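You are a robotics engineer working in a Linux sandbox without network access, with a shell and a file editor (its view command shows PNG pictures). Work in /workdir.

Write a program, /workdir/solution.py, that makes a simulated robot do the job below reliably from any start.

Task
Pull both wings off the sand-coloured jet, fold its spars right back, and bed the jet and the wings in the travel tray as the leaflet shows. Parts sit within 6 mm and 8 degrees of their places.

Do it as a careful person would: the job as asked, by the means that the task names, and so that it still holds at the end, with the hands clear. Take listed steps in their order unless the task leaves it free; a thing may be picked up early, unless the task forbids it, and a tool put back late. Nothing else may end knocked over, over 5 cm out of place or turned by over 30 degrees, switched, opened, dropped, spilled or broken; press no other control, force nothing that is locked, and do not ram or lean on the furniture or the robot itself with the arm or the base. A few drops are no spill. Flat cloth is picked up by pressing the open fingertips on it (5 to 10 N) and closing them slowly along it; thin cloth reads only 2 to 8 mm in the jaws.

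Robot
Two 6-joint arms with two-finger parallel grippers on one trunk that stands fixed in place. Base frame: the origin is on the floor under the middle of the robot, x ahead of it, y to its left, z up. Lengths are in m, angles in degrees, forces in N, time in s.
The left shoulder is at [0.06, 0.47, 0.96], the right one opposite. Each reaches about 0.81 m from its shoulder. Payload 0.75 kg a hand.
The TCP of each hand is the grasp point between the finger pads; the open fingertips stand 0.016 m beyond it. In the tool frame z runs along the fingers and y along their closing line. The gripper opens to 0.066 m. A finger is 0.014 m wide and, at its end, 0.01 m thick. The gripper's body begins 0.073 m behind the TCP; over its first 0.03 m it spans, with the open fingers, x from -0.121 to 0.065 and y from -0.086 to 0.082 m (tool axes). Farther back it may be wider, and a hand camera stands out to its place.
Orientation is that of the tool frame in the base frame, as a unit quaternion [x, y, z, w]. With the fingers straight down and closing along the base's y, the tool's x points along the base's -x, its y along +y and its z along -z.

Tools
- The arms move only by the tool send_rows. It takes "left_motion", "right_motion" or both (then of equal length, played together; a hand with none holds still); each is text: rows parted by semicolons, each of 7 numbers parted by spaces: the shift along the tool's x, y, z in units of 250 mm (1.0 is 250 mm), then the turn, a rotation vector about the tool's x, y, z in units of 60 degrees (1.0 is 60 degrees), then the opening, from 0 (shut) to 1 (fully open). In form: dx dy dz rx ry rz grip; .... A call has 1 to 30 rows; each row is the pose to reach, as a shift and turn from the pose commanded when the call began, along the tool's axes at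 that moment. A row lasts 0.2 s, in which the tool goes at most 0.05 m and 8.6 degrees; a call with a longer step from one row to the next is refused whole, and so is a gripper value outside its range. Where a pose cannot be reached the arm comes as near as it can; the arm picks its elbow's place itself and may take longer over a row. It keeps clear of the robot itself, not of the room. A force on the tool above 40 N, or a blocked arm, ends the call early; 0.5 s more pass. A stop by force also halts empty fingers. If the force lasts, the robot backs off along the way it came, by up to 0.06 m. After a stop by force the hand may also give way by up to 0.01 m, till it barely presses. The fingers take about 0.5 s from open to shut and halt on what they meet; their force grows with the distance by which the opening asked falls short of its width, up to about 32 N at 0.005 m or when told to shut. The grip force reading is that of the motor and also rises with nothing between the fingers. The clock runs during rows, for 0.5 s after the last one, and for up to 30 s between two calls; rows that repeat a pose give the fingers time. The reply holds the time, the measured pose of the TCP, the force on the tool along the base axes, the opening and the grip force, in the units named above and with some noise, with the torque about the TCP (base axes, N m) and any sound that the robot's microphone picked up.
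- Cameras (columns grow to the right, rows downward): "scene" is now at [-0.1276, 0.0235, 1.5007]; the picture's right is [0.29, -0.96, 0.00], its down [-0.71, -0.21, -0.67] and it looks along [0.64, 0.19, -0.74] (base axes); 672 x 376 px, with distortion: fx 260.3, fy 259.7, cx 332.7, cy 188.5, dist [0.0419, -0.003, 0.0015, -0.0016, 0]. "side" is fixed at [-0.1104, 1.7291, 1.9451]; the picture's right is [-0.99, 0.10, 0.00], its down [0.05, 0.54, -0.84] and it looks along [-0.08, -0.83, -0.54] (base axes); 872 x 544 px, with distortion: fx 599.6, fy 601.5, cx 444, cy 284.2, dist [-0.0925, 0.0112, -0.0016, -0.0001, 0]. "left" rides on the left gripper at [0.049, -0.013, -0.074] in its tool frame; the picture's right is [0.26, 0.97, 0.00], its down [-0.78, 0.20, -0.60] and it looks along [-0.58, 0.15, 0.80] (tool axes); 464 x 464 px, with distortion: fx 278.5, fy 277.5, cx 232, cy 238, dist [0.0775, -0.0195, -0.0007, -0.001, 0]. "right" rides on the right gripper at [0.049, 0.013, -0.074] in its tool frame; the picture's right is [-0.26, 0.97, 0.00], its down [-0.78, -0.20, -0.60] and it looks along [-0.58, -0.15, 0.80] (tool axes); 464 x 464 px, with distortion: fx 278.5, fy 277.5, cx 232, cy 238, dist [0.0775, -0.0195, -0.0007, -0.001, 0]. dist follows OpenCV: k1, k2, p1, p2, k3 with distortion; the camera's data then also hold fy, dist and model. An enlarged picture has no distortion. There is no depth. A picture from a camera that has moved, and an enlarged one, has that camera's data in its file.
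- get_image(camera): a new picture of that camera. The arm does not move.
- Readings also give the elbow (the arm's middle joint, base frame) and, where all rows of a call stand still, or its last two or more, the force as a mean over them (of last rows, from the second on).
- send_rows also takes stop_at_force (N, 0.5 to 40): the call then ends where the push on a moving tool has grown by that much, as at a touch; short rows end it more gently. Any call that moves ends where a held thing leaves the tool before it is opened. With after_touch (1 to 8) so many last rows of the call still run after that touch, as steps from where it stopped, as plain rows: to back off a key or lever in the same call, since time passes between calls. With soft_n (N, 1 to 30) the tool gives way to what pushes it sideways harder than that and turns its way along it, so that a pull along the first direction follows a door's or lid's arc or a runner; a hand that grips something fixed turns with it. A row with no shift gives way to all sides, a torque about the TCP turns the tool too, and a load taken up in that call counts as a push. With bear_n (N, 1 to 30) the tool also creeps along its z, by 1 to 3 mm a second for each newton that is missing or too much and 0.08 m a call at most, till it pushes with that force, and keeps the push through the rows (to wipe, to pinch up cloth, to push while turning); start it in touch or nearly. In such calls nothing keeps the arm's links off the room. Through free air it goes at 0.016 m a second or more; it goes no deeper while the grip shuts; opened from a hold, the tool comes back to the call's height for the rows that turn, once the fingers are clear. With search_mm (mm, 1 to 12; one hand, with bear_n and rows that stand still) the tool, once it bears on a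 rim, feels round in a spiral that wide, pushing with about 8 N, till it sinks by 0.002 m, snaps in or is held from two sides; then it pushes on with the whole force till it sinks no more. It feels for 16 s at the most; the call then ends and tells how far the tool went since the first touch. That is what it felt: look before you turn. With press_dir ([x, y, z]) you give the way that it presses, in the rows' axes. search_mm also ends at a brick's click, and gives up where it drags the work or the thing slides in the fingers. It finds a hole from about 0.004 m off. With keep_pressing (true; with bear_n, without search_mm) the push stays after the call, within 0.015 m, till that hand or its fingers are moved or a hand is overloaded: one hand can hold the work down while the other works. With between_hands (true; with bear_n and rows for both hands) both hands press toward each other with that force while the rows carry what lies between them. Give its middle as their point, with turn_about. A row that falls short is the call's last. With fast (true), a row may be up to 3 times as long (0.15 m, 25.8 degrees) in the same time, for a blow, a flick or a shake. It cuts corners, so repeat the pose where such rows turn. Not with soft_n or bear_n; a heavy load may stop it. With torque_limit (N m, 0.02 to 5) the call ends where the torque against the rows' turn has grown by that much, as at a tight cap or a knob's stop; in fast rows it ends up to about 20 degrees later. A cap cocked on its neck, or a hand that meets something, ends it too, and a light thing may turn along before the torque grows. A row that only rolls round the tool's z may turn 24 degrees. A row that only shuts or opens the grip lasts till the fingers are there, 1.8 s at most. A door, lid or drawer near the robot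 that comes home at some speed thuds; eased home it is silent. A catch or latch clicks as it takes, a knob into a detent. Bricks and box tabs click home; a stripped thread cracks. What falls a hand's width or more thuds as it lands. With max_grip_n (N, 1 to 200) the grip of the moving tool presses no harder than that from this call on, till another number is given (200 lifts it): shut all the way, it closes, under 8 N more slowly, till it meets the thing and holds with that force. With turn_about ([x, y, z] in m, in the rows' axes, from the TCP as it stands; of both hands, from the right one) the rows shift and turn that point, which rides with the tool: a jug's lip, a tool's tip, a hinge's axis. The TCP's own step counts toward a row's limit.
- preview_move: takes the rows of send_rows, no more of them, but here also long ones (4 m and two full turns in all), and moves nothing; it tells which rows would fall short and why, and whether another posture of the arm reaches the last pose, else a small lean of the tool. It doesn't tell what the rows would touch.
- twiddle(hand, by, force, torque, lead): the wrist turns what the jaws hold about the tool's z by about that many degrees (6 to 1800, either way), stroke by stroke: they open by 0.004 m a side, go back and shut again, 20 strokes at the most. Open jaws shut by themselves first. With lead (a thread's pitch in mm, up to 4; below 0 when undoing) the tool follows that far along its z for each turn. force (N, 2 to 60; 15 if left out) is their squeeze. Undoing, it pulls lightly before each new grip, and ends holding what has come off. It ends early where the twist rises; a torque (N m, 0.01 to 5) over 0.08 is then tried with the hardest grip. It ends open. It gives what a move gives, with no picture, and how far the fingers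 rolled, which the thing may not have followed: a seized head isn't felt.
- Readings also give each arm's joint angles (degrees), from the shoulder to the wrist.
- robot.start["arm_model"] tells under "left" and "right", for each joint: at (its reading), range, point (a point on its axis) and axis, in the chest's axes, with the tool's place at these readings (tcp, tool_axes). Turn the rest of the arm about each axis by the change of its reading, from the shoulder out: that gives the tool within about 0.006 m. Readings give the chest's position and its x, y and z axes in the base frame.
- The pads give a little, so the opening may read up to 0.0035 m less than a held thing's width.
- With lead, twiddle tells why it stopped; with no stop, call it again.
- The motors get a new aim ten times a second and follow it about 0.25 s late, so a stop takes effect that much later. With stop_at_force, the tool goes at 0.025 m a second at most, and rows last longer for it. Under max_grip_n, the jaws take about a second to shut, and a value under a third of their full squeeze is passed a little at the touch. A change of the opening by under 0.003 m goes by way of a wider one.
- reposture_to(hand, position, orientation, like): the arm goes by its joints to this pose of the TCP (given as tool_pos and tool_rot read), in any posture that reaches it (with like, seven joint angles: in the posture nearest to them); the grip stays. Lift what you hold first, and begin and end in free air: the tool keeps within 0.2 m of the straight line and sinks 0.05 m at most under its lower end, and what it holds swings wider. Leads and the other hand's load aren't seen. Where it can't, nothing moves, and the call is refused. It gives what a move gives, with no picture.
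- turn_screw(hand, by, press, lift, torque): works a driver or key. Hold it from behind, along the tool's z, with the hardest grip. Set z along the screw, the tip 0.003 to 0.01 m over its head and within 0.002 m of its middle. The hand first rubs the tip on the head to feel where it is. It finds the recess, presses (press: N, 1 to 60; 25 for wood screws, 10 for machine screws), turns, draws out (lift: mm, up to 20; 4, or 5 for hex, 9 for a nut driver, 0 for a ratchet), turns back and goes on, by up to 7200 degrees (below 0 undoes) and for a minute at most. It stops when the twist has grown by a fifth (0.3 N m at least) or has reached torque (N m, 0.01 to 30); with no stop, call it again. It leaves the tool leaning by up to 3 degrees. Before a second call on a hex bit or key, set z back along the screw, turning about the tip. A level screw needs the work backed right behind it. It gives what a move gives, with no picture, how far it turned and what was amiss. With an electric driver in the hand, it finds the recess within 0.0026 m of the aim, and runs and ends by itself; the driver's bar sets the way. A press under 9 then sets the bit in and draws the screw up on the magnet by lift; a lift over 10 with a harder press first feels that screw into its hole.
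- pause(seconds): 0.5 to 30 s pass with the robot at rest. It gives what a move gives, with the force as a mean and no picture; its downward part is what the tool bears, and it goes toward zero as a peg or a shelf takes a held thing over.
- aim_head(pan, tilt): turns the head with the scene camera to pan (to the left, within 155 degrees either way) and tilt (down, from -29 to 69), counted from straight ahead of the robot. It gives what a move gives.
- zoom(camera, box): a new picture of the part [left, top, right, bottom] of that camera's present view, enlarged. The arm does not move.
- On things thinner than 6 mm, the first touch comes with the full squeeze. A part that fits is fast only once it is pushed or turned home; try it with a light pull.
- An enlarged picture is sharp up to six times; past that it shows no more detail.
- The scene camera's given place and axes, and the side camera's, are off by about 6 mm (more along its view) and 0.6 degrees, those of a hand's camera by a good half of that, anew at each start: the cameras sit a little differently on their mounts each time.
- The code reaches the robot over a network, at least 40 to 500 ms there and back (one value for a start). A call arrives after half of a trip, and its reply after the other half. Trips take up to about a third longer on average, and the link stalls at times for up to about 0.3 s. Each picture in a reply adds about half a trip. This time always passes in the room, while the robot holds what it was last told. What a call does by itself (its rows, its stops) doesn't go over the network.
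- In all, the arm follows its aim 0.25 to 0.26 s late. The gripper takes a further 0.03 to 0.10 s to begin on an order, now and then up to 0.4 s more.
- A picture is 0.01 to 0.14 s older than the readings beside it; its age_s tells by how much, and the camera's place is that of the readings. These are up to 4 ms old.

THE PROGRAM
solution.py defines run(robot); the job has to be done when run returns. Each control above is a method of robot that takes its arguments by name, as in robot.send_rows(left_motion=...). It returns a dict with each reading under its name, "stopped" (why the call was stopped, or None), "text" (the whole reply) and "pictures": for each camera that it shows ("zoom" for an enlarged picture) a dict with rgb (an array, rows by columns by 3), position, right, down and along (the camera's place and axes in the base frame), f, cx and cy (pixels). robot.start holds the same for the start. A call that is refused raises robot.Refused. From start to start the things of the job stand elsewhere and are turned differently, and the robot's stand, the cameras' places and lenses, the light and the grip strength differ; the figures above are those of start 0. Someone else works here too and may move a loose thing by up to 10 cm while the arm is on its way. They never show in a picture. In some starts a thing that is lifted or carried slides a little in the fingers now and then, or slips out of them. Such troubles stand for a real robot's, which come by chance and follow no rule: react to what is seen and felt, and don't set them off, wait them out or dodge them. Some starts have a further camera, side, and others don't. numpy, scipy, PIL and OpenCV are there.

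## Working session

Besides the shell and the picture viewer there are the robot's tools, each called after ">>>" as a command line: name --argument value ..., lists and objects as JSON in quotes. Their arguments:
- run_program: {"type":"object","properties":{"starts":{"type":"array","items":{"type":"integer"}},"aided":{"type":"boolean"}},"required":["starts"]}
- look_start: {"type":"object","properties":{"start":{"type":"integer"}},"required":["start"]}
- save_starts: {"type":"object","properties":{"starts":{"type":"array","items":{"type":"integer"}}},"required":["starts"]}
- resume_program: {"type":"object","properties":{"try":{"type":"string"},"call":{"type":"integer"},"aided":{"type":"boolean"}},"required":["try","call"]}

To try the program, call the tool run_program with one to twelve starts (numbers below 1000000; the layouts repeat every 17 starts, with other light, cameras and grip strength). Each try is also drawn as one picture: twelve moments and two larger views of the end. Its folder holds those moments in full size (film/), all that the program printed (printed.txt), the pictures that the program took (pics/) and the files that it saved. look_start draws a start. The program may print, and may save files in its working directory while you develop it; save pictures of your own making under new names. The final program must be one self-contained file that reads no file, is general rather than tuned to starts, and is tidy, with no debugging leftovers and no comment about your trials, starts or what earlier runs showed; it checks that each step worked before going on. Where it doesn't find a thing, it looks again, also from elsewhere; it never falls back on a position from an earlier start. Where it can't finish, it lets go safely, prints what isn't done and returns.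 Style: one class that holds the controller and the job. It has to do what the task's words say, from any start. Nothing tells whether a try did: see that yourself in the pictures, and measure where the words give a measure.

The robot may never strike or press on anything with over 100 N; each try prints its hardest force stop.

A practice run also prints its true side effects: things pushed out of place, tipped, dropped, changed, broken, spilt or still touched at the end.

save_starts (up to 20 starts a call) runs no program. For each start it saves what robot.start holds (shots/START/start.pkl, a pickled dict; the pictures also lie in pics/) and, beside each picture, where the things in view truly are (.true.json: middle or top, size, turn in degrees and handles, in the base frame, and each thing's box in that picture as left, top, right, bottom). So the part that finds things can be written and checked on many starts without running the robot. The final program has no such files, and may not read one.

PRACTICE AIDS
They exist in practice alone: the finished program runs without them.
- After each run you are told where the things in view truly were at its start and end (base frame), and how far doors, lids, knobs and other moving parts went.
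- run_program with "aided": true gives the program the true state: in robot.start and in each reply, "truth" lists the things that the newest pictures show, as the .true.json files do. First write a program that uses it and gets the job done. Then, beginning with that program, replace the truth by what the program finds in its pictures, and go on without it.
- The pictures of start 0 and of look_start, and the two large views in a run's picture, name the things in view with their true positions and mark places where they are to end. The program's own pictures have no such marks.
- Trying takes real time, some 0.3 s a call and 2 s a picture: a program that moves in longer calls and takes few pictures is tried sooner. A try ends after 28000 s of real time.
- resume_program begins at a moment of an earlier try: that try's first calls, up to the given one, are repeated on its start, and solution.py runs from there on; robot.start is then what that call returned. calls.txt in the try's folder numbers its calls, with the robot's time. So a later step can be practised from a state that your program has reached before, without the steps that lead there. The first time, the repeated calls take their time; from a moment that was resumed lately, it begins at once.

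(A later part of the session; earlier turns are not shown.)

View /workdir/v/m1.png

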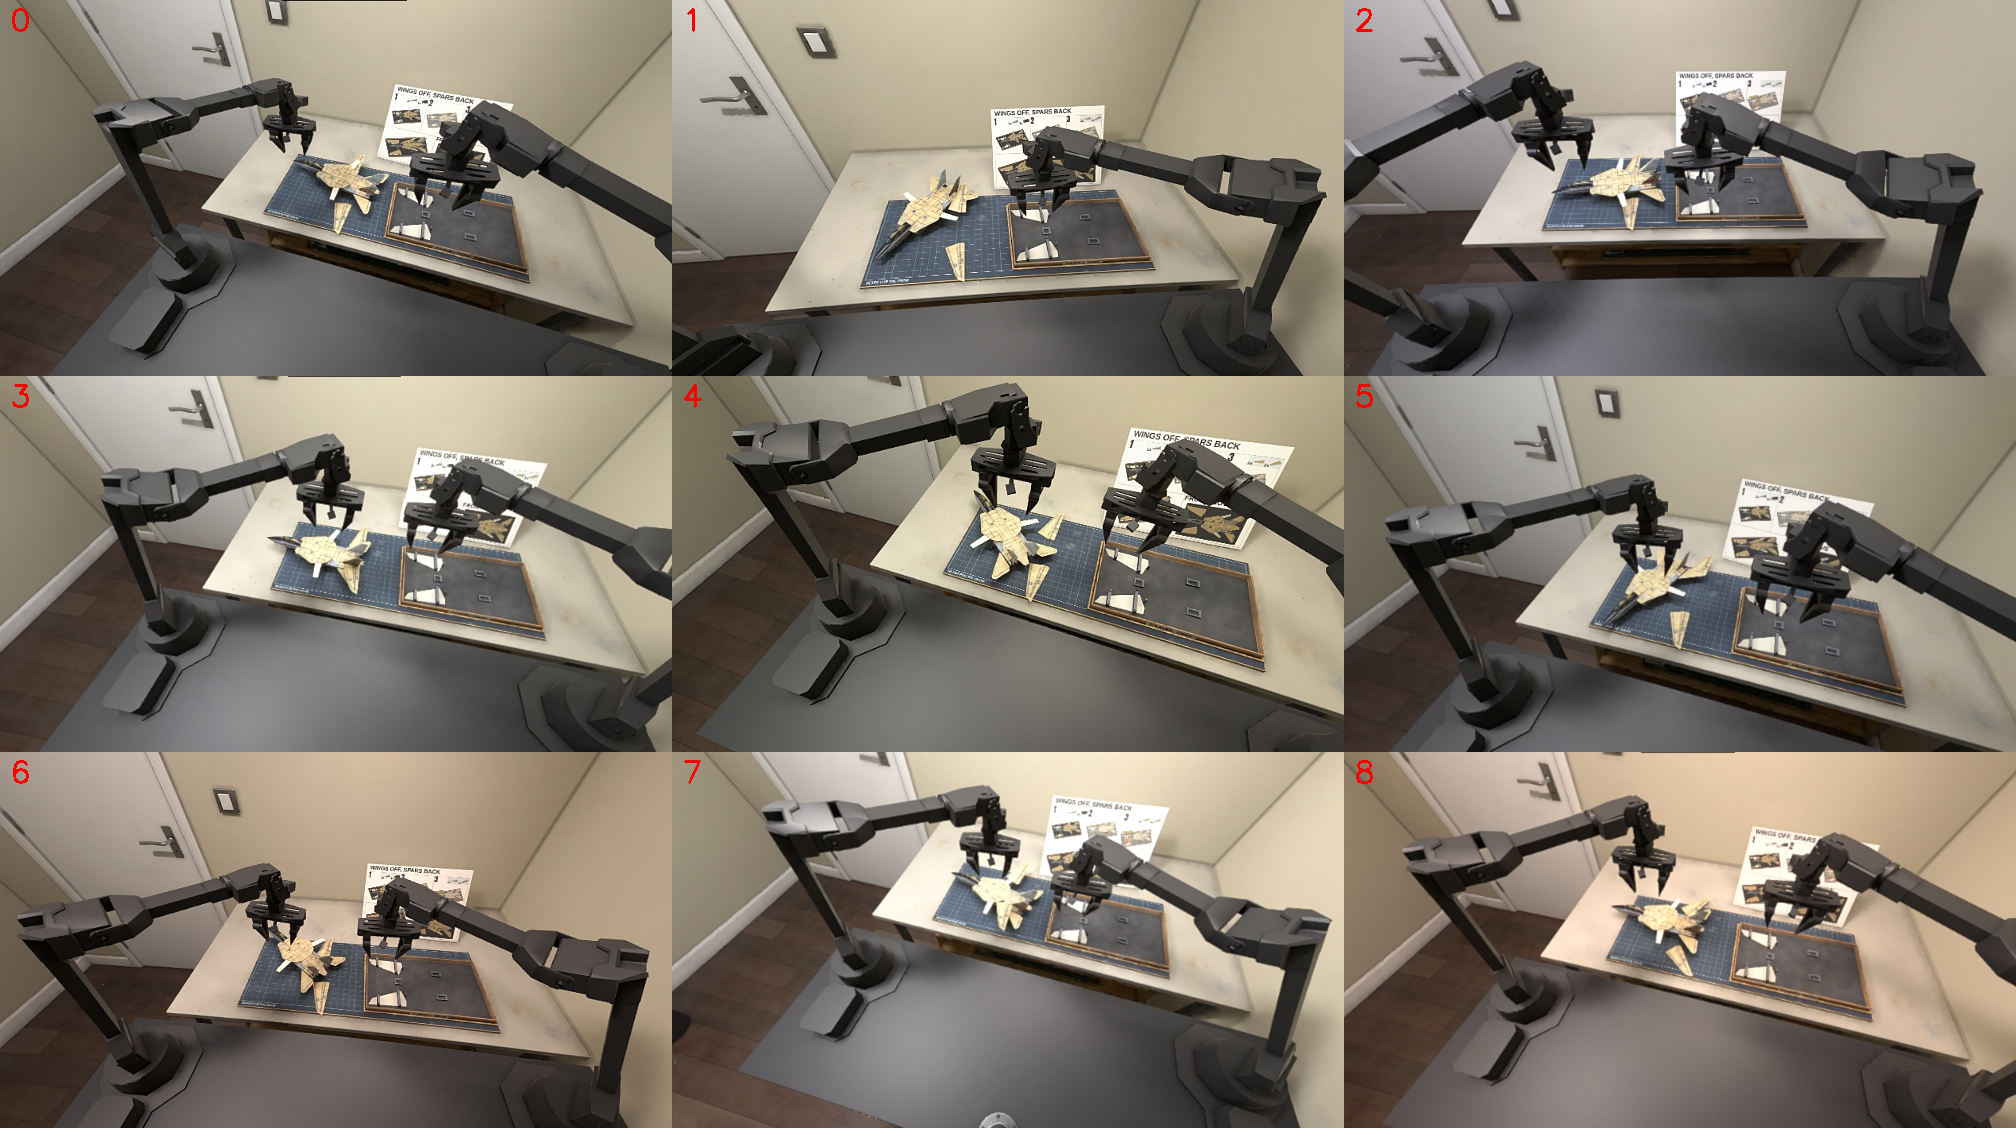

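View /workdir/v/m2.png

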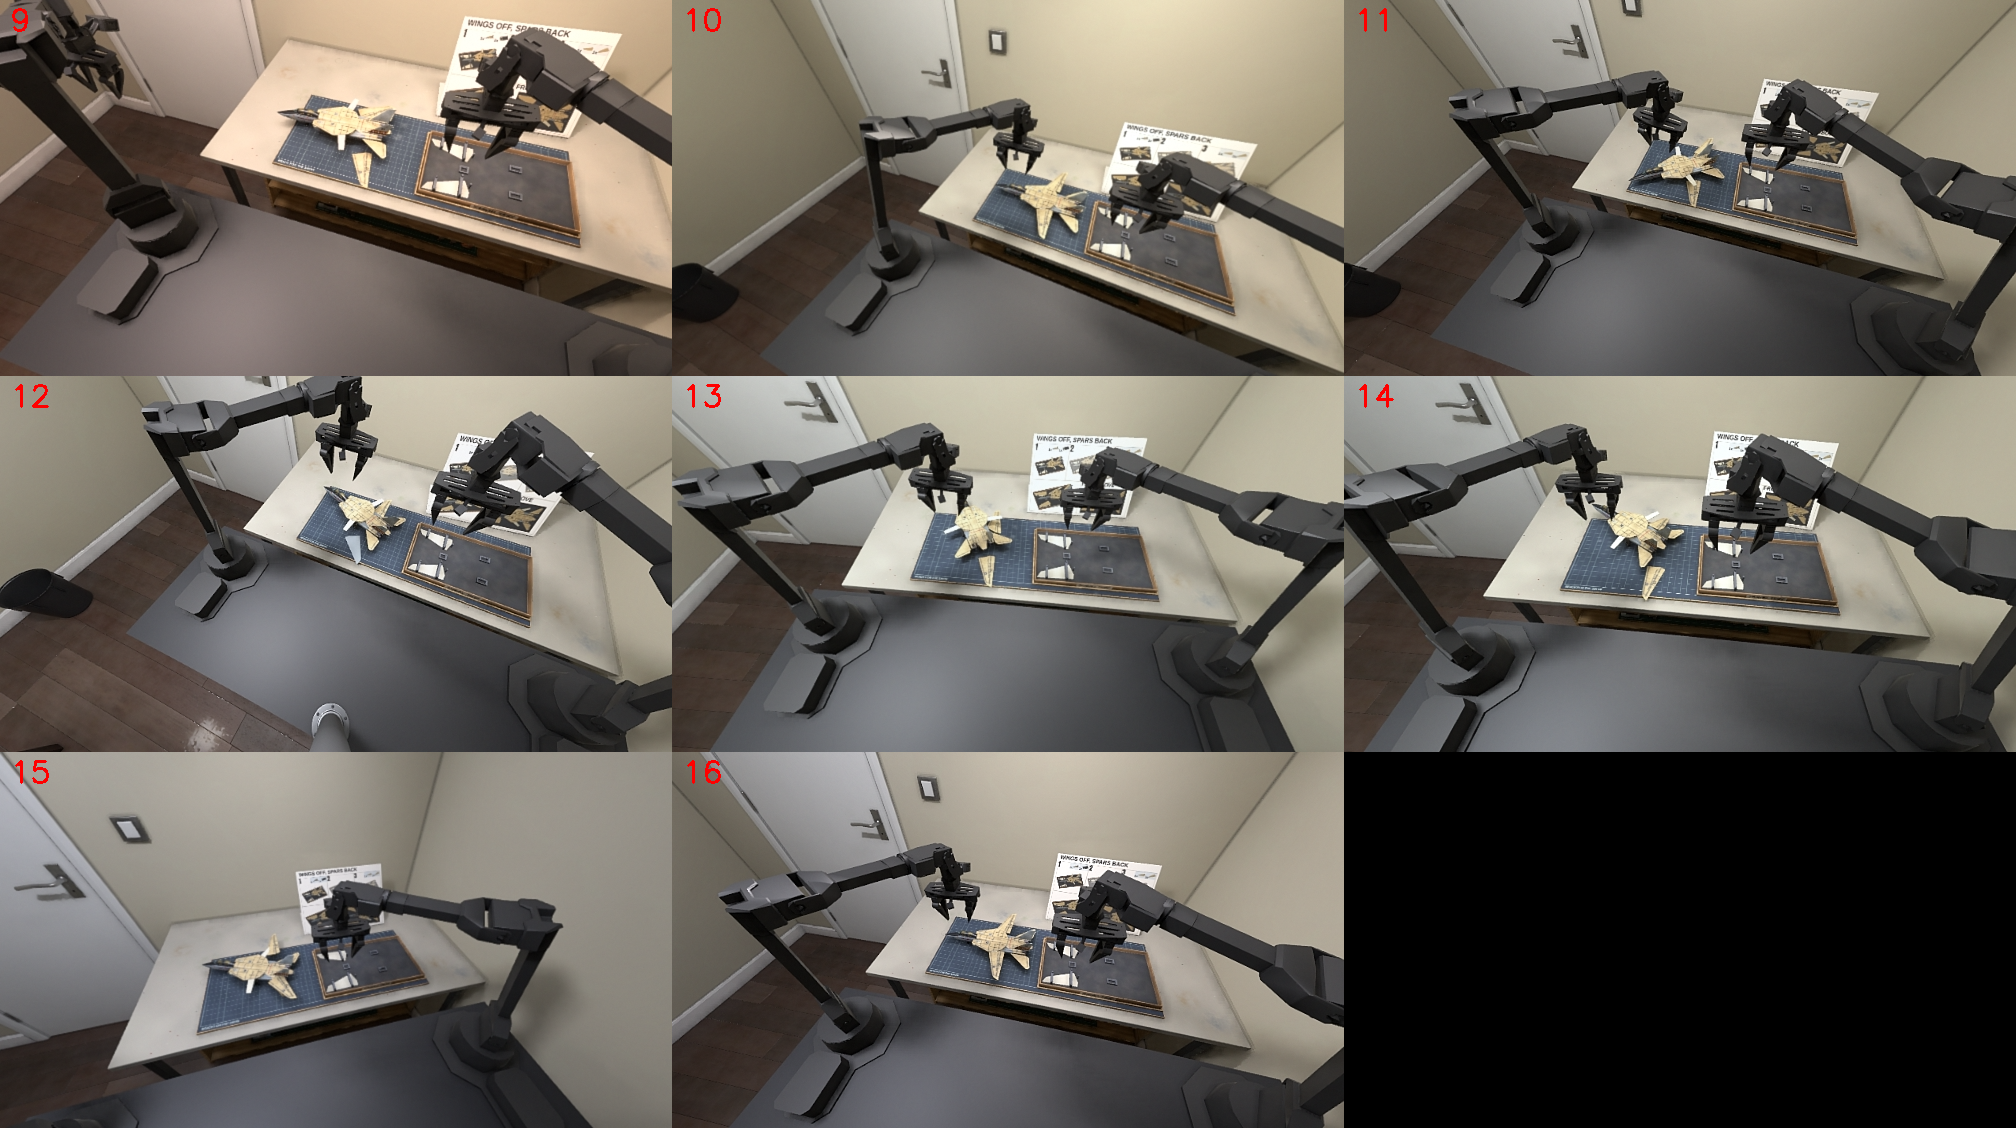

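>>> save_starts --starts '[17,18,19,20,21,22,23,24,25,26,27,28,29,30,31,32,33]'

```text
shots/17: start.pkl, pics/000_scene.true.json, pics/000_right.true.json, pics/000_left.true.json, pics/000_side.true.json
shots/18: start.pkl, pics/000_scene.true.json, pics/000_right.true.json, pics/000_left.true.json, pics/000_side.true.json
shots/19: start.pkl, pics/000_scene.true.json, pics/000_right.true.json, pics/000_left.true.json, pics/000_side.true.json
shots/20: start.pkl, pics/000_scene.true.json, pics/000_right.true.json, pics/000_left.true.json, pics/000_side.true.json
shots/21: start.pkl, pics/000_scene.true.json, pics/000_right.true.json, pics/000_left.true.json, pics/000_side.true.json
shots/22: start.pkl, pics/000_scene.true.json, pics/000_right.true.json, pics/000_left.true.json, pics/000_side.true.json
shots/23: start.pkl, pics/000_scene.true.json, pics/000_right.true.json, pics/000_left.true.json, pics/000_side.true.json
shots/24: start.pkl, pics/000_scene.true.json, pics/000_right.true.json, pics/000_left.true.json, pics/000_side.true.json
shots/25: start.pkl, pics/000_scene.true.json, pics/000_right.true.json, pics/000_left.true.json, pics/000_side.true.json
shots/26: start.pkl, pics/000_scene.true.json, pics/000_right.true.json, pics/000_left.true.json, pics/000_side.true.json
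shots/27: start.pkl, pics/000_scene.true.json, pics/000_right.true.json, pics/000_left.true.json, pics/000_side.true.json
shots/28: start.pkl, pics/000_scene.true.json, pics/000_right.true.json, pics/000_left.true.json, pics/000_side.true.json
shots/29: start.pkl, pics/000_scene.true.json, pics/000_right.true.json, pics/000_left.true.json, pics/000_side.true.json
shots/30: start.pkl, pics/000_scene.true.json, pics/000_right.true.json, pics/000_left.true.json, pics/000_side.true.json
shots/31: start.pkl, pics/000_scene.true.json, pics/000_right.true.json, pics/000_left.true.json, pics/000_side.true.json
shots/32: start.pkl, pics/000_scene.true.json, pics/000_right.true.json, pics/000_left.true.json, pics/000_side.true.json
shots/33: start.pkl, pics/000_scene.true.json, pics/000_right.true.json, pics/000_left.true.json, pics/000_side.true.json
```

>>> look_start --start 16

```text
t: 0.0
left_tool_pos: [0.3826, 0.2752, 1.0255]
left_tool_rot: [0.002, 1.0, 0.004, -0.006]
left_ft_force: [0.4, 1.1, -0.5]
left_torque: [0.0, -0.01, 0.01]
left_width: 0.066
left_gripper_force: 0.1
left_joint angles: [31.1, 4.2, 0.0, 91.5, 0.0, 85.2, 30.9]
left_elbow: [0.13, 0.4284, 1.2527]
right_tool_pos: [0.2749, -0.0885, 1.0591]
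right_tool_rot: [-0.002, 1.0, -0.006, -0.004]
right_ft_force: [-0.7, 0.9, -0.1]
right_torque: [0.01, -0.02, -0.01]
right_width: 0.0658
right_gripper_force: 0.1
right_joint angles: [60.6, 16.5, 0.0, 68.2, 0.1, 96.2, 60.3]
right_elbow: [0.1314, -0.3454, 1.229]
chest position: [0.0, 0.0002, 0.9599]
chest axes: [[1.0, 0.0, 0.0], [0.0, 1.0, 0.0], [0.0, 0.0, 1.0]]
head pan, tilt: [12.2, 47.1]
pictures: runs/003_start16/pics/000_scene.png, runs/003_start16/pics/000_right.png, runs/003_start16/pics/000_left.png, runs/003_start16/pics/000_side.png
```

```bash
cd /workdir; cat > dev/truth.py <<'E'
import json
def truth(s):
    seen={}
    for c in ['scene','left','right','side']:
        try: d=json.load(open(f'/workdir/shots/{s}/pics/000_{c}.true.json'))
        except: continue
        for t in d['things']: seen.setdefault(t['name'],t)
    return seen
E
python3 -c "
import sys; sys.path.insert(0,'dev')
from truth import *
for s in range(17):
  for q in (s,s+17):
    t=truth(q)
    print(q,[(t[n]['centre'],t[n]['yaw'],t[n]['tilt']) for n in ['sand-coloured jet','sand-coloured port wing','sand-coloured starboard wing','travel tray'] if n in t])
"
```

```text
0 [([0.551, 0.23, 0.8], -102.0, 0), ([0.394, 0.167, 0.753], -97.0, 0), ([0.635, 0.17, 0.794], -90.0, 3), ([0.485, -0.215, 0.763], -90.0, 0)]
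17 [([0.551, 0.23, 0.8], -102.0, 0), ([0.394, 0.167, 0.753], -97.0, 0), ([0.635, 0.169, 0.794], -90.0, 3), ([0.485, -0.215, 0.763], -90.0, 0)]
1 [([0.497, 0.241, 0.8], -35.0, 0), ([0.345, 0.119, 0.753], -90.0, 0), ([0.581, 0.118, 0.792], -88.0, 8), ([0.435, -0.265, 0.763], -90.0, 0)]
18 [([0.497, 0.241, 0.8], -35.0, 0), ([0.345, 0.119, 0.753], -90.0, 0), ([0.581, 0.118, 0.792], -88.0, 8), ([0.435, -0.265, 0.763], -90.0, 0)]
2 [([0.543, 0.236, 0.8], -80.0, 0), ([0.445, 0.161, 0.753], -96.0, 0), ([0.685, 0.169, 0.753], -89.0, 0), ([0.535, -0.215, 0.763], -90.0, 0)]
19 [([0.543, 0.236, 0.8], -80.0, 0), ([0.445, 0.161, 0.753], -96.0, 0), ([0.685, 0.169, 0.753], -89.0, 0), ([0.535, -0.215, 0.763], -90.0, 0)]
3 [([0.452, 0.217, 0.8], -98.0, 0), ([0.347, 0.067, 0.808], -90.0, 13), ([0.581, 0.068, 0.753], -87.0, 0), ([0.435, -0.315, 0.763], -90.0, 0)]
20 [([0.452, 0.217, 0.8], -98.0, 0), ([0.347, 0.067, 0.808], -90.0, 13), ([0.581, 0.068, 0.753], -87.0, 0), ([0.435, -0.315, 0.763], -90.0, 0)]
4 [([0.497, 0.278, 0.8], -133.0, 0), ([0.347, 0.118, 0.753], -101.0, 0), ([0.585, 0.119, 0.753], -90.0, 0), ([0.435, -0.265, 0.763], -90.0, 0)]
21 [([0.497, 0.278, 0.8], -133.0, 0), ([0.347, 0.118, 0.753], -101.0, 0), ([0.585, 0.119, 0.753], -90.0, 0), ([0.435, -0.265, 0.763], -90.0, 0)]
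5 [([0.489, 0.297, 0.8], -24.0, 0), ([0.395, 0.169, 0.753], -90.0, 0), ([0.705, 0.155, 0.749], -90.0, 7), ([0.485, -0.215, 0.763], -90.0, 0)]
22 [([0.489, 0.297, 0.8], -24.0, 0), ([0.395, 0.169, 0.753], -90.0, 0), ([0.705, 0.155, 0.749], -90.0, 7), ([0.485, -0.215, 0.763], -90.0, 0)]
6 [([0.534, 0.234, 0.8], -129.0, 0), ([0.346, 0.108, 0.753], -96.0, 0), ([0.584, 0.118, 0.753], -90.0, 0), ([0.435, -0.265, 0.763], -90.0, 0)]
23 [([0.534, 0.234, 0.8], -129.0, 0), ([0.346, 0.108, 0.753], -96.0, 0), ([0.584, 0.118, 0.753], -90.0, 0), ([0.435, -0.265, 0.763], -90.0, 0)]
7 [([0.51, 0.254, 0.8], -105.0, 0), ([0.391, 0.172, 0.803], -91.0, 6), ([0.637, 0.17, 0.797], -97.0, 8), ([0.485, -0.215, 0.763], -90.0, 0)]
24 [([0.51, 0.254, 0.8], -105.0, 0), ([0.391, 0.172, 0.802], -91.0, 5), ([0.637, 0.17, 0.797], -97.0, 7), ([0.485, -0.215, 0.763], -90.0, 0)]
8 [([0.485, 0.254, 0.8], -95.0, 0), ([0.335, 0.128, 0.753], -60.0, 0), ([0.626, 0.131, 0.753], -115.0, 0), ([0.435, -0.265, 0.763], -90.0, 0)]
25 [([0.485, 0.254, 0.8], -95.0, 0), ([0.335, 0.128, 0.753], -60.0, 0), ([0.626, 0.131, 0.753], -115.0, 0), ([0.435, -0.265, 0.763], -90.0, 0)]
9 [([0.574, 0.248, 0.8], -86.0, 0), ([0.445, 0.118, 0.753], -84.0, 0), ([0.717, 0.137, 0.753], -132.0, 0), ([0.535, -0.265, 0.763], -90.0, 0)]
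26 [([0.574, 0.248, 0.8], -86.0, 0), ([0.445, 0.118, 0.753], -84.0, 0), ([0.717, 0.137, 0.753], -132.0, 0), ([0.535, -0.265, 0.763], -90.0, 0)]
10 [([0.515, 0.175, 0.8], -90.0, 0), ([0.395, 0.119, 0.797], -90.0, 0), ([0.635, 0.119, 0.797], -90.0, 0), ([0.485, -0.265, 0.763], -90.0, 0)]
27 [([0.515, 0.175, 0.8], -90.0, 0), ([0.395, 0.119, 0.797], -90.0, 0), ([0.635, 0.119, 0.797], -90.0, 0), ([0.485, -0.265, 0.763], -90.0, 0)]
11 [([0.467, 0.215, 0.8], -56.0, 0), ([0.395, 0.118, 0.753], -89.0, 0), ([0.635, 0.119, 0.794], -90.0, 3), ([0.485, -0.265, 0.763], -90.0, 0)]
28 [([0.467, 0.215, 0.8], -56.0, 0), ([0.395, 0.118, 0.753], -89.0, 0), ([0.635, 0.12, 0.794], -90.0, 3), ([0.485, -0.265, 0.763], -90.0, 0)]
12 [([0.5, 0.212, 0.8], -112.0, 0), ([0.342, 0.134, 0.753], 134.0, 180), ([0.584, 0.119, 0.753], -90.0, 0), ([0.435, -0.265, 0.763], -90.0, 0)]
29 [([0.5, 0.212, 0.8], -112.0, 0), ([0.342, 0.134, 0.753], 134.0, 180), ([0.584, 0.119, 0.753], -90.0, 0), ([0.435, -0.265, 0.763], -90.0, 0)]
13 [([0.575, 0.211, 0.796], -153.0, 4), ([0.345, 0.119, 0.753], -90.0, 0), ([0.592, 0.118, 0.762], -80.0, 22), ([0.435, -0.265, 0.763], -90.0, 0)]
30 [([0.575, 0.211, 0.796], -153.0, 4), ([0.345, 0.119, 0.753], -90.0, 0), ([0.592, 0.118, 0.762], -80.0, 22), ([0.435, -0.265, 0.763], -90.0, 0)]
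14 [([0.613, 0.272, 0.8], -123.0, 0), ([0.393, 0.156, 0.753], -111.0, 0), ([0.656, 0.159, 0.77], -97.0, 24), ([0.485, -0.215, 0.763], -90.0, 0)]
31 [([0.613, 0.272, 0.8], -123.0, 0), ([0.393, 0.156, 0.753], -111.0, 0), ([0.656, 0.159, 0.77], -97.0, 24), ([0.485, -0.215, 0.763], -90.0, 0)]
15 [([0.55, 0.168, 0.8], -111.0, 0), ([0.408, 0.043, 0.8], -73.0, 3), ([0.655, 0.07, 0.796], -82.0, 12), ([0.485, -0.315, 0.763], -90.0, 0)]
32 [([0.55, 0.168, 0.8], -111.0, 0), ([0.408, 0.043, 0.8], -73.0, 3), ([0.655, 0.07, 0.796], -82.0, 12), ([0.485, -0.315, 0.763], -90.0, 0)]
16 [([0.515, 0.225, 0.8], -90.0, 0), ([0.395, 0.169, 0.797], -90.0, 0), ([0.635, 0.169, 0.797], -90.0, 0), ([0.485, -0.215, 0.763], -90.0, 0)]
33 [([0.515, 0.225, 0.8], -90.0, 0), ([0.395, 0.169, 0.797], -90.0, 0), ([0.635, 0.169, 0.797], -90.0, 0), ([0.485, -0.215, 0.763], -90.0, 0)]
```

View /workdir/runs/003_start16/pics/000_right.png

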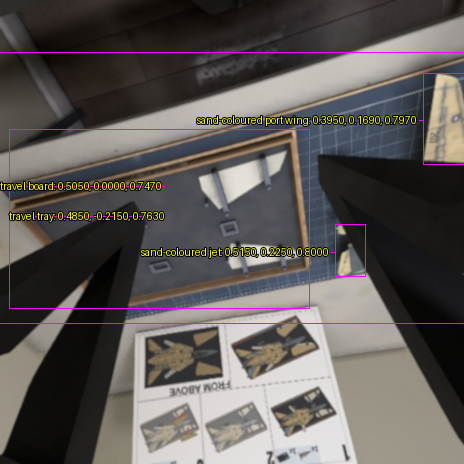

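View /workdir/shots/16/pics/000_left.png

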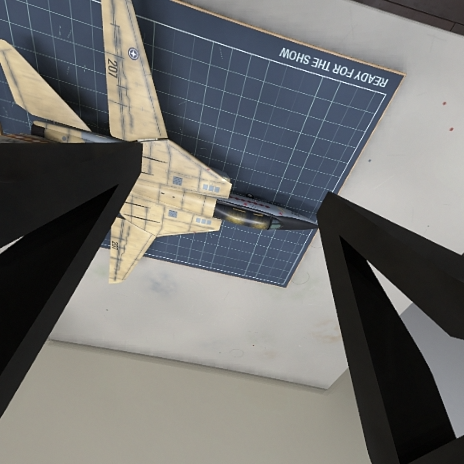

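```bash
cd /workdir; cat > dev/base.py <<'E'
import numpy as np, cv2, json, pickle, time
from scipy.spatial.transform import Rotation as Rot
np.set_printoptions(precision=4, suppress=True, linewidth=200)
def down(yaw=0.0, pitch=0.0, roll=0.0):
    R0=np.diag([-1.,1,-1])
    return Rot.from_euler('z',yaw,degrees=True).as_matrix()@R0@Rot.from_euler('yx',[pitch,roll],degrees=True).as_matrix()
class Base:
    def __init__(s, robot):
        s.r=robot; s.last=robot.start
        s.cmd={h:s.pose(h) for h in('left','right')}
        s.g={h:min(1,s.last[h+'_width']/0.066) for h in('left','right')}
        s.n=0
    def pose(s,h):
        return np.array(s.last[h+'_tool_pos'],float), Rot.from_quat(s.last[h+'_tool_rot']).as_matrix()
    def rows(s,h,p,R,g,n,hold=0):
        p0,R0=s.cmd[h]
        d=R0.T@(p-p0); rv=Rot.from_matrix(R0.T@R).as_rotvec()
        out=[]
        for k in list(range(1,n+1))+[n]*hold:
            a=k/n
            out.append(' '.join('%.5f'%v for v in [*(d*a/0.25),*(np.degrees(rv)*a/60),g]))
        return '; '.join(out)
    def move(s,h,p=None,R=None,g=None,step=0.03,astep=7,hold=0,**kw):
        p0,R0=s.cmd[h]
        p=p0 if p is None else np.array(p,float); R=R0 if R is None else R
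        if g is not None: s.g[h]=g
        n=max(1,int(np.ceil(max(np.linalg.norm(p-p0)/step,np.degrees(Rot.from_matrix(R0.T@R).magnitude())/astep))))
        if n+hold>30:
            pm=(p+p0)/2; Rm=R0@Rot.from_rotvec(Rot.from_matrix(R0.T@R).as_rotvec()/2).as_matrix()
            s.move(h,pm,Rm,step=step,astep=astep,**kw)
            if s.last['stopped']: return s.last
            return s.move(h,p,R,step=step,astep=astep,hold=hold,**kw)
        s.last=s.r.send_rows(**{h+'_motion':s.rows(h,p,R,s.g[h],n,hold)},**kw)
        s.cmd[h]=(p,R)
        if s.last['stopped']:
            print('STOP',s.last['stopped']); s.cmd[h]=s.pose(h)
        return s.last
    def report(s,h,tag=''):
        p,R=s.pose(h); pc,Rc=s.cmd[h]
        print(tag,h,'t',s.last['t'],'p',p,'err',(p-pc)*1e3,'rot',np.degrees(Rot.from_matrix(R@Rc.T).as_rotvec()).round(2),'F',s.last[h+'_ft_force'],'w',s.last[h+'_width'],s.last[h+'_gripper_force'],'q',s.last[h+'_joint angles'])
E
cat dev/base.py > solution.py; cat >> solution.py <<'E'
def run(robot):
    b=Base(robot)
    r=b.move('right',[0.25,-0.55,1.05],down(0)); print(r['text']); print(r.keys(), r['pictures'].keys()); b.report('right')
    r=b.move('left',[0.25,0.6,1.05],down(0)); b.report('left')
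    r=robot.aim_head(pan=0,tilt=45); print(r['text'], r['pictures'].keys())
    r=robot.get_image(camera='scene'); print(r['text'], r.keys())
    pic=r['pictures']['scene']
    def proj(P):
        d=np.array(P)-pic['position']; return np.array([pic['cx']+pic['f']*d@pic['right']/(d@pic['along']),pic['cy']+pic['f']*d@pic['down']/(d@pic['along'])])
    for P,w in [([0.78,-0.18,0.87],75),([0.485,-0.215,0.76],90),([0.515,0.225,0.8],80),([0.5,0,0.76],170)]:
        u,v=proj(P)
        r=robot.zoom(camera='scene',box=[u-w,v-w*0.7,u+w,v+w*0.7]); print(r['text'])
        print({k:(v if k!='rgb' else v.shape) for k,v in r['pictures']['zoom'].items()})
    u,v=proj([0.78,-0.18,0.87])
    for du in(-28,28):
        for dv in(-20,20):
            r=robot.zoom(camera='scene',box=[u+du-35,v+dv-25,u+du+35,v+dv+25])
    print({k:(v if k!='rgb' else v.shape) for k,v in r['pictures']['zoom'].items()})
E
```

```text
(no output)
```

>>> run_program --starts '[16]' --aided true

```text
start 16: the program ran to its end; ended at 11 s after 12 calls; force stops 0; side effects: none; picture: runs/004_start16/film.png
truly, at the start (base frame, m): sand-coloured jet middle [0.515, 0.225, 0.8], turned -90.0 degrees; sand-coloured port wing middle [0.395, 0.169, 0.797], turned -90.0 degrees; sand-coloured starboard wing middle [0.635, 0.169, 0.797], turned -90.0 degrees; port stub spar middle [0.434, 0.177, 0.797], turned to 0.0 degrees (shut 48.0, open 0.0); travel tray middle [0.485, -0.215, 0.763], turned -90.0 degrees; travel board middle [0.505, 0.0, 0.747], turned -90.0 degrees
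truly, at the end (base frame, m): sand-coloured jet middle [0.515, 0.225, 0.8], turned -90.0 degrees; sand-coloured port wing middle [0.395, 0.169, 0.797], turned -90.0 degrees; sand-coloured starboard wing middle [0.635, 0.169, 0.797], turned -90.0 degrees
truly, parts that move: port stub spar turns from 48 (shut) to 0 (open) degrees: 0 at the start, 0 to 0 on the way, 0 at the end
 [-23.3, -29.3, 0.0, 120.8, 0.9, 89.5, -23.1]
 left t 6.9 p [0.2491 0.5982 1.0485] err [-0.9 -1.8 -1.5] rot [-0.57 -0.23  0.34] F [-1.8, -1.4, -3.5] w 0.066 0.1 q [-34.7, -24.6, 0.0, 116.4, 0.6, 88.5, -34.4]
t: 8.2
left_tool_pos: [0.2493, 0.5984, 1.0488]
left_tool_rot: [-0.003, 1.0, -0.006, 0.002]
left_ft_force: [-1.6, -1.5, -3.3]
left_torque: [0.08, -0.09, 0.01]
left_width: 0.066
left_gripper_force: 0.1
left_joint angles: [-34.8, -24.5, 0.0, 116.3, 0.7, 88.5, -34.5]
left_elbow: [0.0006, 0.4288, 1.2578]
right_tool_pos: [0.2475, -0.5472, 1.0437]
right_tool_rot: [0.001, 1.0, 0.01, -0.003]
right_ft_force: [-1.7, 1.2, -1.9]
right_torque: [0.02, 0.06, 0.01]
right_width: 0.0658
right_gripper_force: 0.0
right_joint angles: [-23.4, -29.2, 0.0, 120.6, 0.9, 89.5, -23.3]
right_elbow: [-0.0284, -0.4325, 1.251]
chest position: [0.0, 0.0002, 0.9599]
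chest axes: [[1.0, 0.0, 0.0], [0.0, 1.0, 0.0], [0.0, 0.0, 1.0]]
head pan, tilt: [0.1, 45.0] dict_keys([])
taken dict_keys(['stopped', 'text', 'taken', 'truth', 'pictures'])
3.61 times; it has an f, cx and cy of its own
{'position': array([-0.1216,  0.0002,  1.5048]), 'right': array([ 0.0023, -1.    ,  0.    ]), 'down': array([-0.7075, -0.0016, -0.7067]), 'along': array([ 0.7067,  0.0016, -0.7075]), 'f': 845.0, 'cx': 195.7, 'cy': 335.3, 'age_s': 0.03, 'rgb': (378, 672, 3)}
3.01 times; it has an f, cx and cy of its own
{'position': array([-0.1216,  0.0002,  1.5048]), 'right': array([ 0.0023, -1.    ,  0.    ]), 'down': array([-0.7075, -0.0016, -0.7067]), 'along': array([ 0.7067,  0.0016, -0.7075]), 'f': 705.3, 'cx': 178.7, 'cy': 117.7, 'age_s': 0.047, 'rgb': (378, 672, 3)}
3.37 times; it has an f, cx and cy of its own
{'position': array([-0.1216,  0.0002,  1.5048]), 'right': array([ 0.0023, -1.    ,  0.    ]), 'down': array([-0.7075, -0.0016, -0.7067]), 'along': array([ 0.7067,  0.0016, -0.7075]), 'f': 790.4, 'cx': 518.2, 'cy': 149.6, 'age_s': 0.02, 'rgb': (378, 672, 3)}
1.60 times; it has an f, cx and cy of its own
{'position': array([-0.1216,  0.0002,  1.5048]), 'right': array([ 0.0023, -1.    ,  0.    ]), 'down': array([-0.7075, -0.0016, -0.7067]), 'along': array([ 0.7067,  0.0016, -0.7075]), 'f': 375.3, 'cx': 334.4, 'cy': 156.5, 'age_s': 0.036, 'rgb': (378, 672, 3)}
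{'position': array([-0.1216,  0.0002,  1.5048]), 'right': array([ 0.0023, -1.    ,  0.    ]), 'down': array([-0.7075, -0.0016, -0.7067]), 'along': array([ 0.7067,  0.0016, -0.7075]), 'f': 1768.2, 'cx': -169.8, 'cy': 346.1, 'age_s': 0.033, 'rgb': (378, 672, 3)}
```

```bash
cd /workdir; ls -R runs/004_start16; cat runs/004_start16/printed.txt | head -40; cat runs/004_start16/calls.txt | cut -c1-200; cat > dev/mont.py <<'E'
import cv2,sys,numpy as np
def mont(files,out,cols=2,scale=1.0):
    ims=[cv2.imread(f) for f in files]
    ims=[cv2.resize(i,None,fx=scale,fy=scale,interpolation=cv2.INTER_CUBIC if scale>1 else cv2.INTER_AREA) for i in ims]
    H=max(i.shape[0] for i in ims); W=max(i.shape[1] for i in ims)
    rows=(len(ims)+cols-1)//cols
    M=np.zeros((rows*H,cols*W,3),np.uint8)
    for k,(i,f) in enumerate(zip(ims,files)):
        cv2.putText(i,f.split('/')[-1][:-4],(4,14),0,0.5,(0,0,255),1)
        M[k//cols*H:k//cols*H+i.shape[0],k%cols*W:k%cols*W+i.shape[1]]=i
    cv2.imwrite(out,M)
if __name__=='__main__':
    mont(sys.argv[4:],sys.argv[1],int(sys.argv[2]),float(sys.argv[3]))
E
python3 dev/mont.py v/a.png 2 1.3 $(ls runs/004_start16/pics/*zoom*.png | head -4); python3 dev/mont.py v/b.png 2 1.3 $(ls runs/004_start16/pics/*zoom*.png | tail -4)
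```

```text
runs/004_start16:
calls.txt
film
film.png
pics
printed.txt
solution.py

runs/004_start16/film:
00_0s.png
01_0s.png
02_7s.png
03_7s.png
04_7s.png
05_7s.png
06_8s.png
07_8s.png
08_8s.png
09_8s.png
10_11s.png
11_11s.png

runs/004_start16/pics:
000_left.json
000_left.png
000_right.json
000_right.png
000_scene.json
000_scene.png
000_side.json
000_side.png
005_scene.json
005_scene.png
006_zoom.json
006_zoom.png
007_zoom.json
007_zoom.png
008_zoom.json
008_zoom.png
009_zoom.json
009_zoom.png
010_zoom.json
010_zoom.png
011_zoom.json
011_zoom.png
012_zoom.json
012_zoom.png
013_zoom.json
013_zoom.png
t: 3.9
left_tool_pos: [0.3824, 0.2753, 1.0258]
left_tool_rot: [0.002, 1.0, 0.004, -0.007]
left_ft_force: [-1.9, 0.8, -0.9]
left_torque: [-0.08, -0.08, -0.02]
left_width: 0.066
left_gripper_force: 0.1
left_joint angles: [31.1, 4.3, 0.0, 91.4, 0.0, 85.4, 30.9]
left_elbow: [0.13, 0.4284, 1.2527]
right_tool_pos: [0.2464, -0.5466, 1.0433]
right_tool_rot: [0.002, 1.0, 0.01, -0.004]
right_ft_force: [-2.0, 0.7, -1.8]
right_torque: [0.02, 0.09, 0.0]
right_width: 0.0658
right_gripper_force: 0.1
right_joint angles: [-23.3, -29.3, 0.0, 120.8, 0.9, 89.5, -23.1]
right_elbow: [-0.0284, -0.4325, 1.251]
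right joints allow a turn about the tool's z of: [190.0, -150.0]
chest position: [0.0, 0.0002, 0.9599]
chest axes: [[1.0, 0.0, 0.0], [0.0, 1.0, 0.0], [0.0, 0.0, 1.0]]
head pan, tilt: [12.2, 47.1]
dict_keys(['stopped', 'text', 't', 'left_tool_pos', 'left_tool_rot', 'left_ft_force', 'left_torque', 'left_width', 'left_gripper_force', 'left_joint angles', 'left_elbow', 'right_tool_pos', 'right_tool_rot', 'right_ft_force', 'right_torque', 'right_width', 'right_gripper_force', 'right_joint angles', 'right_elbow', "right joints allow a turn about the tool's z of", 'chest position', 'chest axes', 'head pan, tilt', 'truth', 'pictures']) dict_keys([])
 right t 3.9 p [ 0.2464 -0.5466  1.0433] err [-3.6  3.4 -6.7] rot [ 1.15  0.46 -0.23] F [-2.0, 0.7, -1.8] w 0.0658 0.1 q [-23.3, -29.3, 0.0, 120.8, 0.9, 89.5, -23.1]
 left t 6.9 p [0.2491 0.5982 1.0485] err [-0.9 -1.8 -1.5] rot [-0.57 -0.23  0.34] F [-1.8, -1.4, -3.5] w 0.066 0.1 q [-34.7, -24.6, 0.0, 116.4, 0.6, 88.5, -34.4]
t: 8.2
left_tool_pos: [0.2493, 0.5984, 1.0488]
left_tool_rot: [-0.003, 1.0, -0.006, 0.002]
left_ft_force: [-1.6, -1.5, -3.3]
left_torque: [0.08, -0.09, 0.01]
left_width: 0.066
left_gripper_force: 0.1
left_joint angles: [-34.8, -24.5, 0.0, 116.3, 0.7, 88.5, -34.5]
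left_elbow: [0.0006, 0.4288, 1.2578]
right_tool_pos: [0.2475, -0.5472, 1.0437]
right_tool_rot: [0.001, 1.0, 0.01, -0.003]
right_ft_force: [-1.7, 1.2, -1.9]
right_torque: [0.02, 0.06, 0.01]
right_width: 0.0658
right_gripper_force: 0.0
right_joint angles: [-23.4, -29.2, 0.0, 120.6, 0.9, 89.5, -23.3]
1 3.9 s send_rows
2 6.9 s send_rows
3 8.2 s aim_head
4 8.4 s get_image
5 8.6 s zoom
6 8.9 s zoom
7 9.1 s zoom
8 9.4 s zoom
9 9.6 s zoom
10 9.9 s zoom
11 10.1 s zoom
12 10.4 s zoom
```

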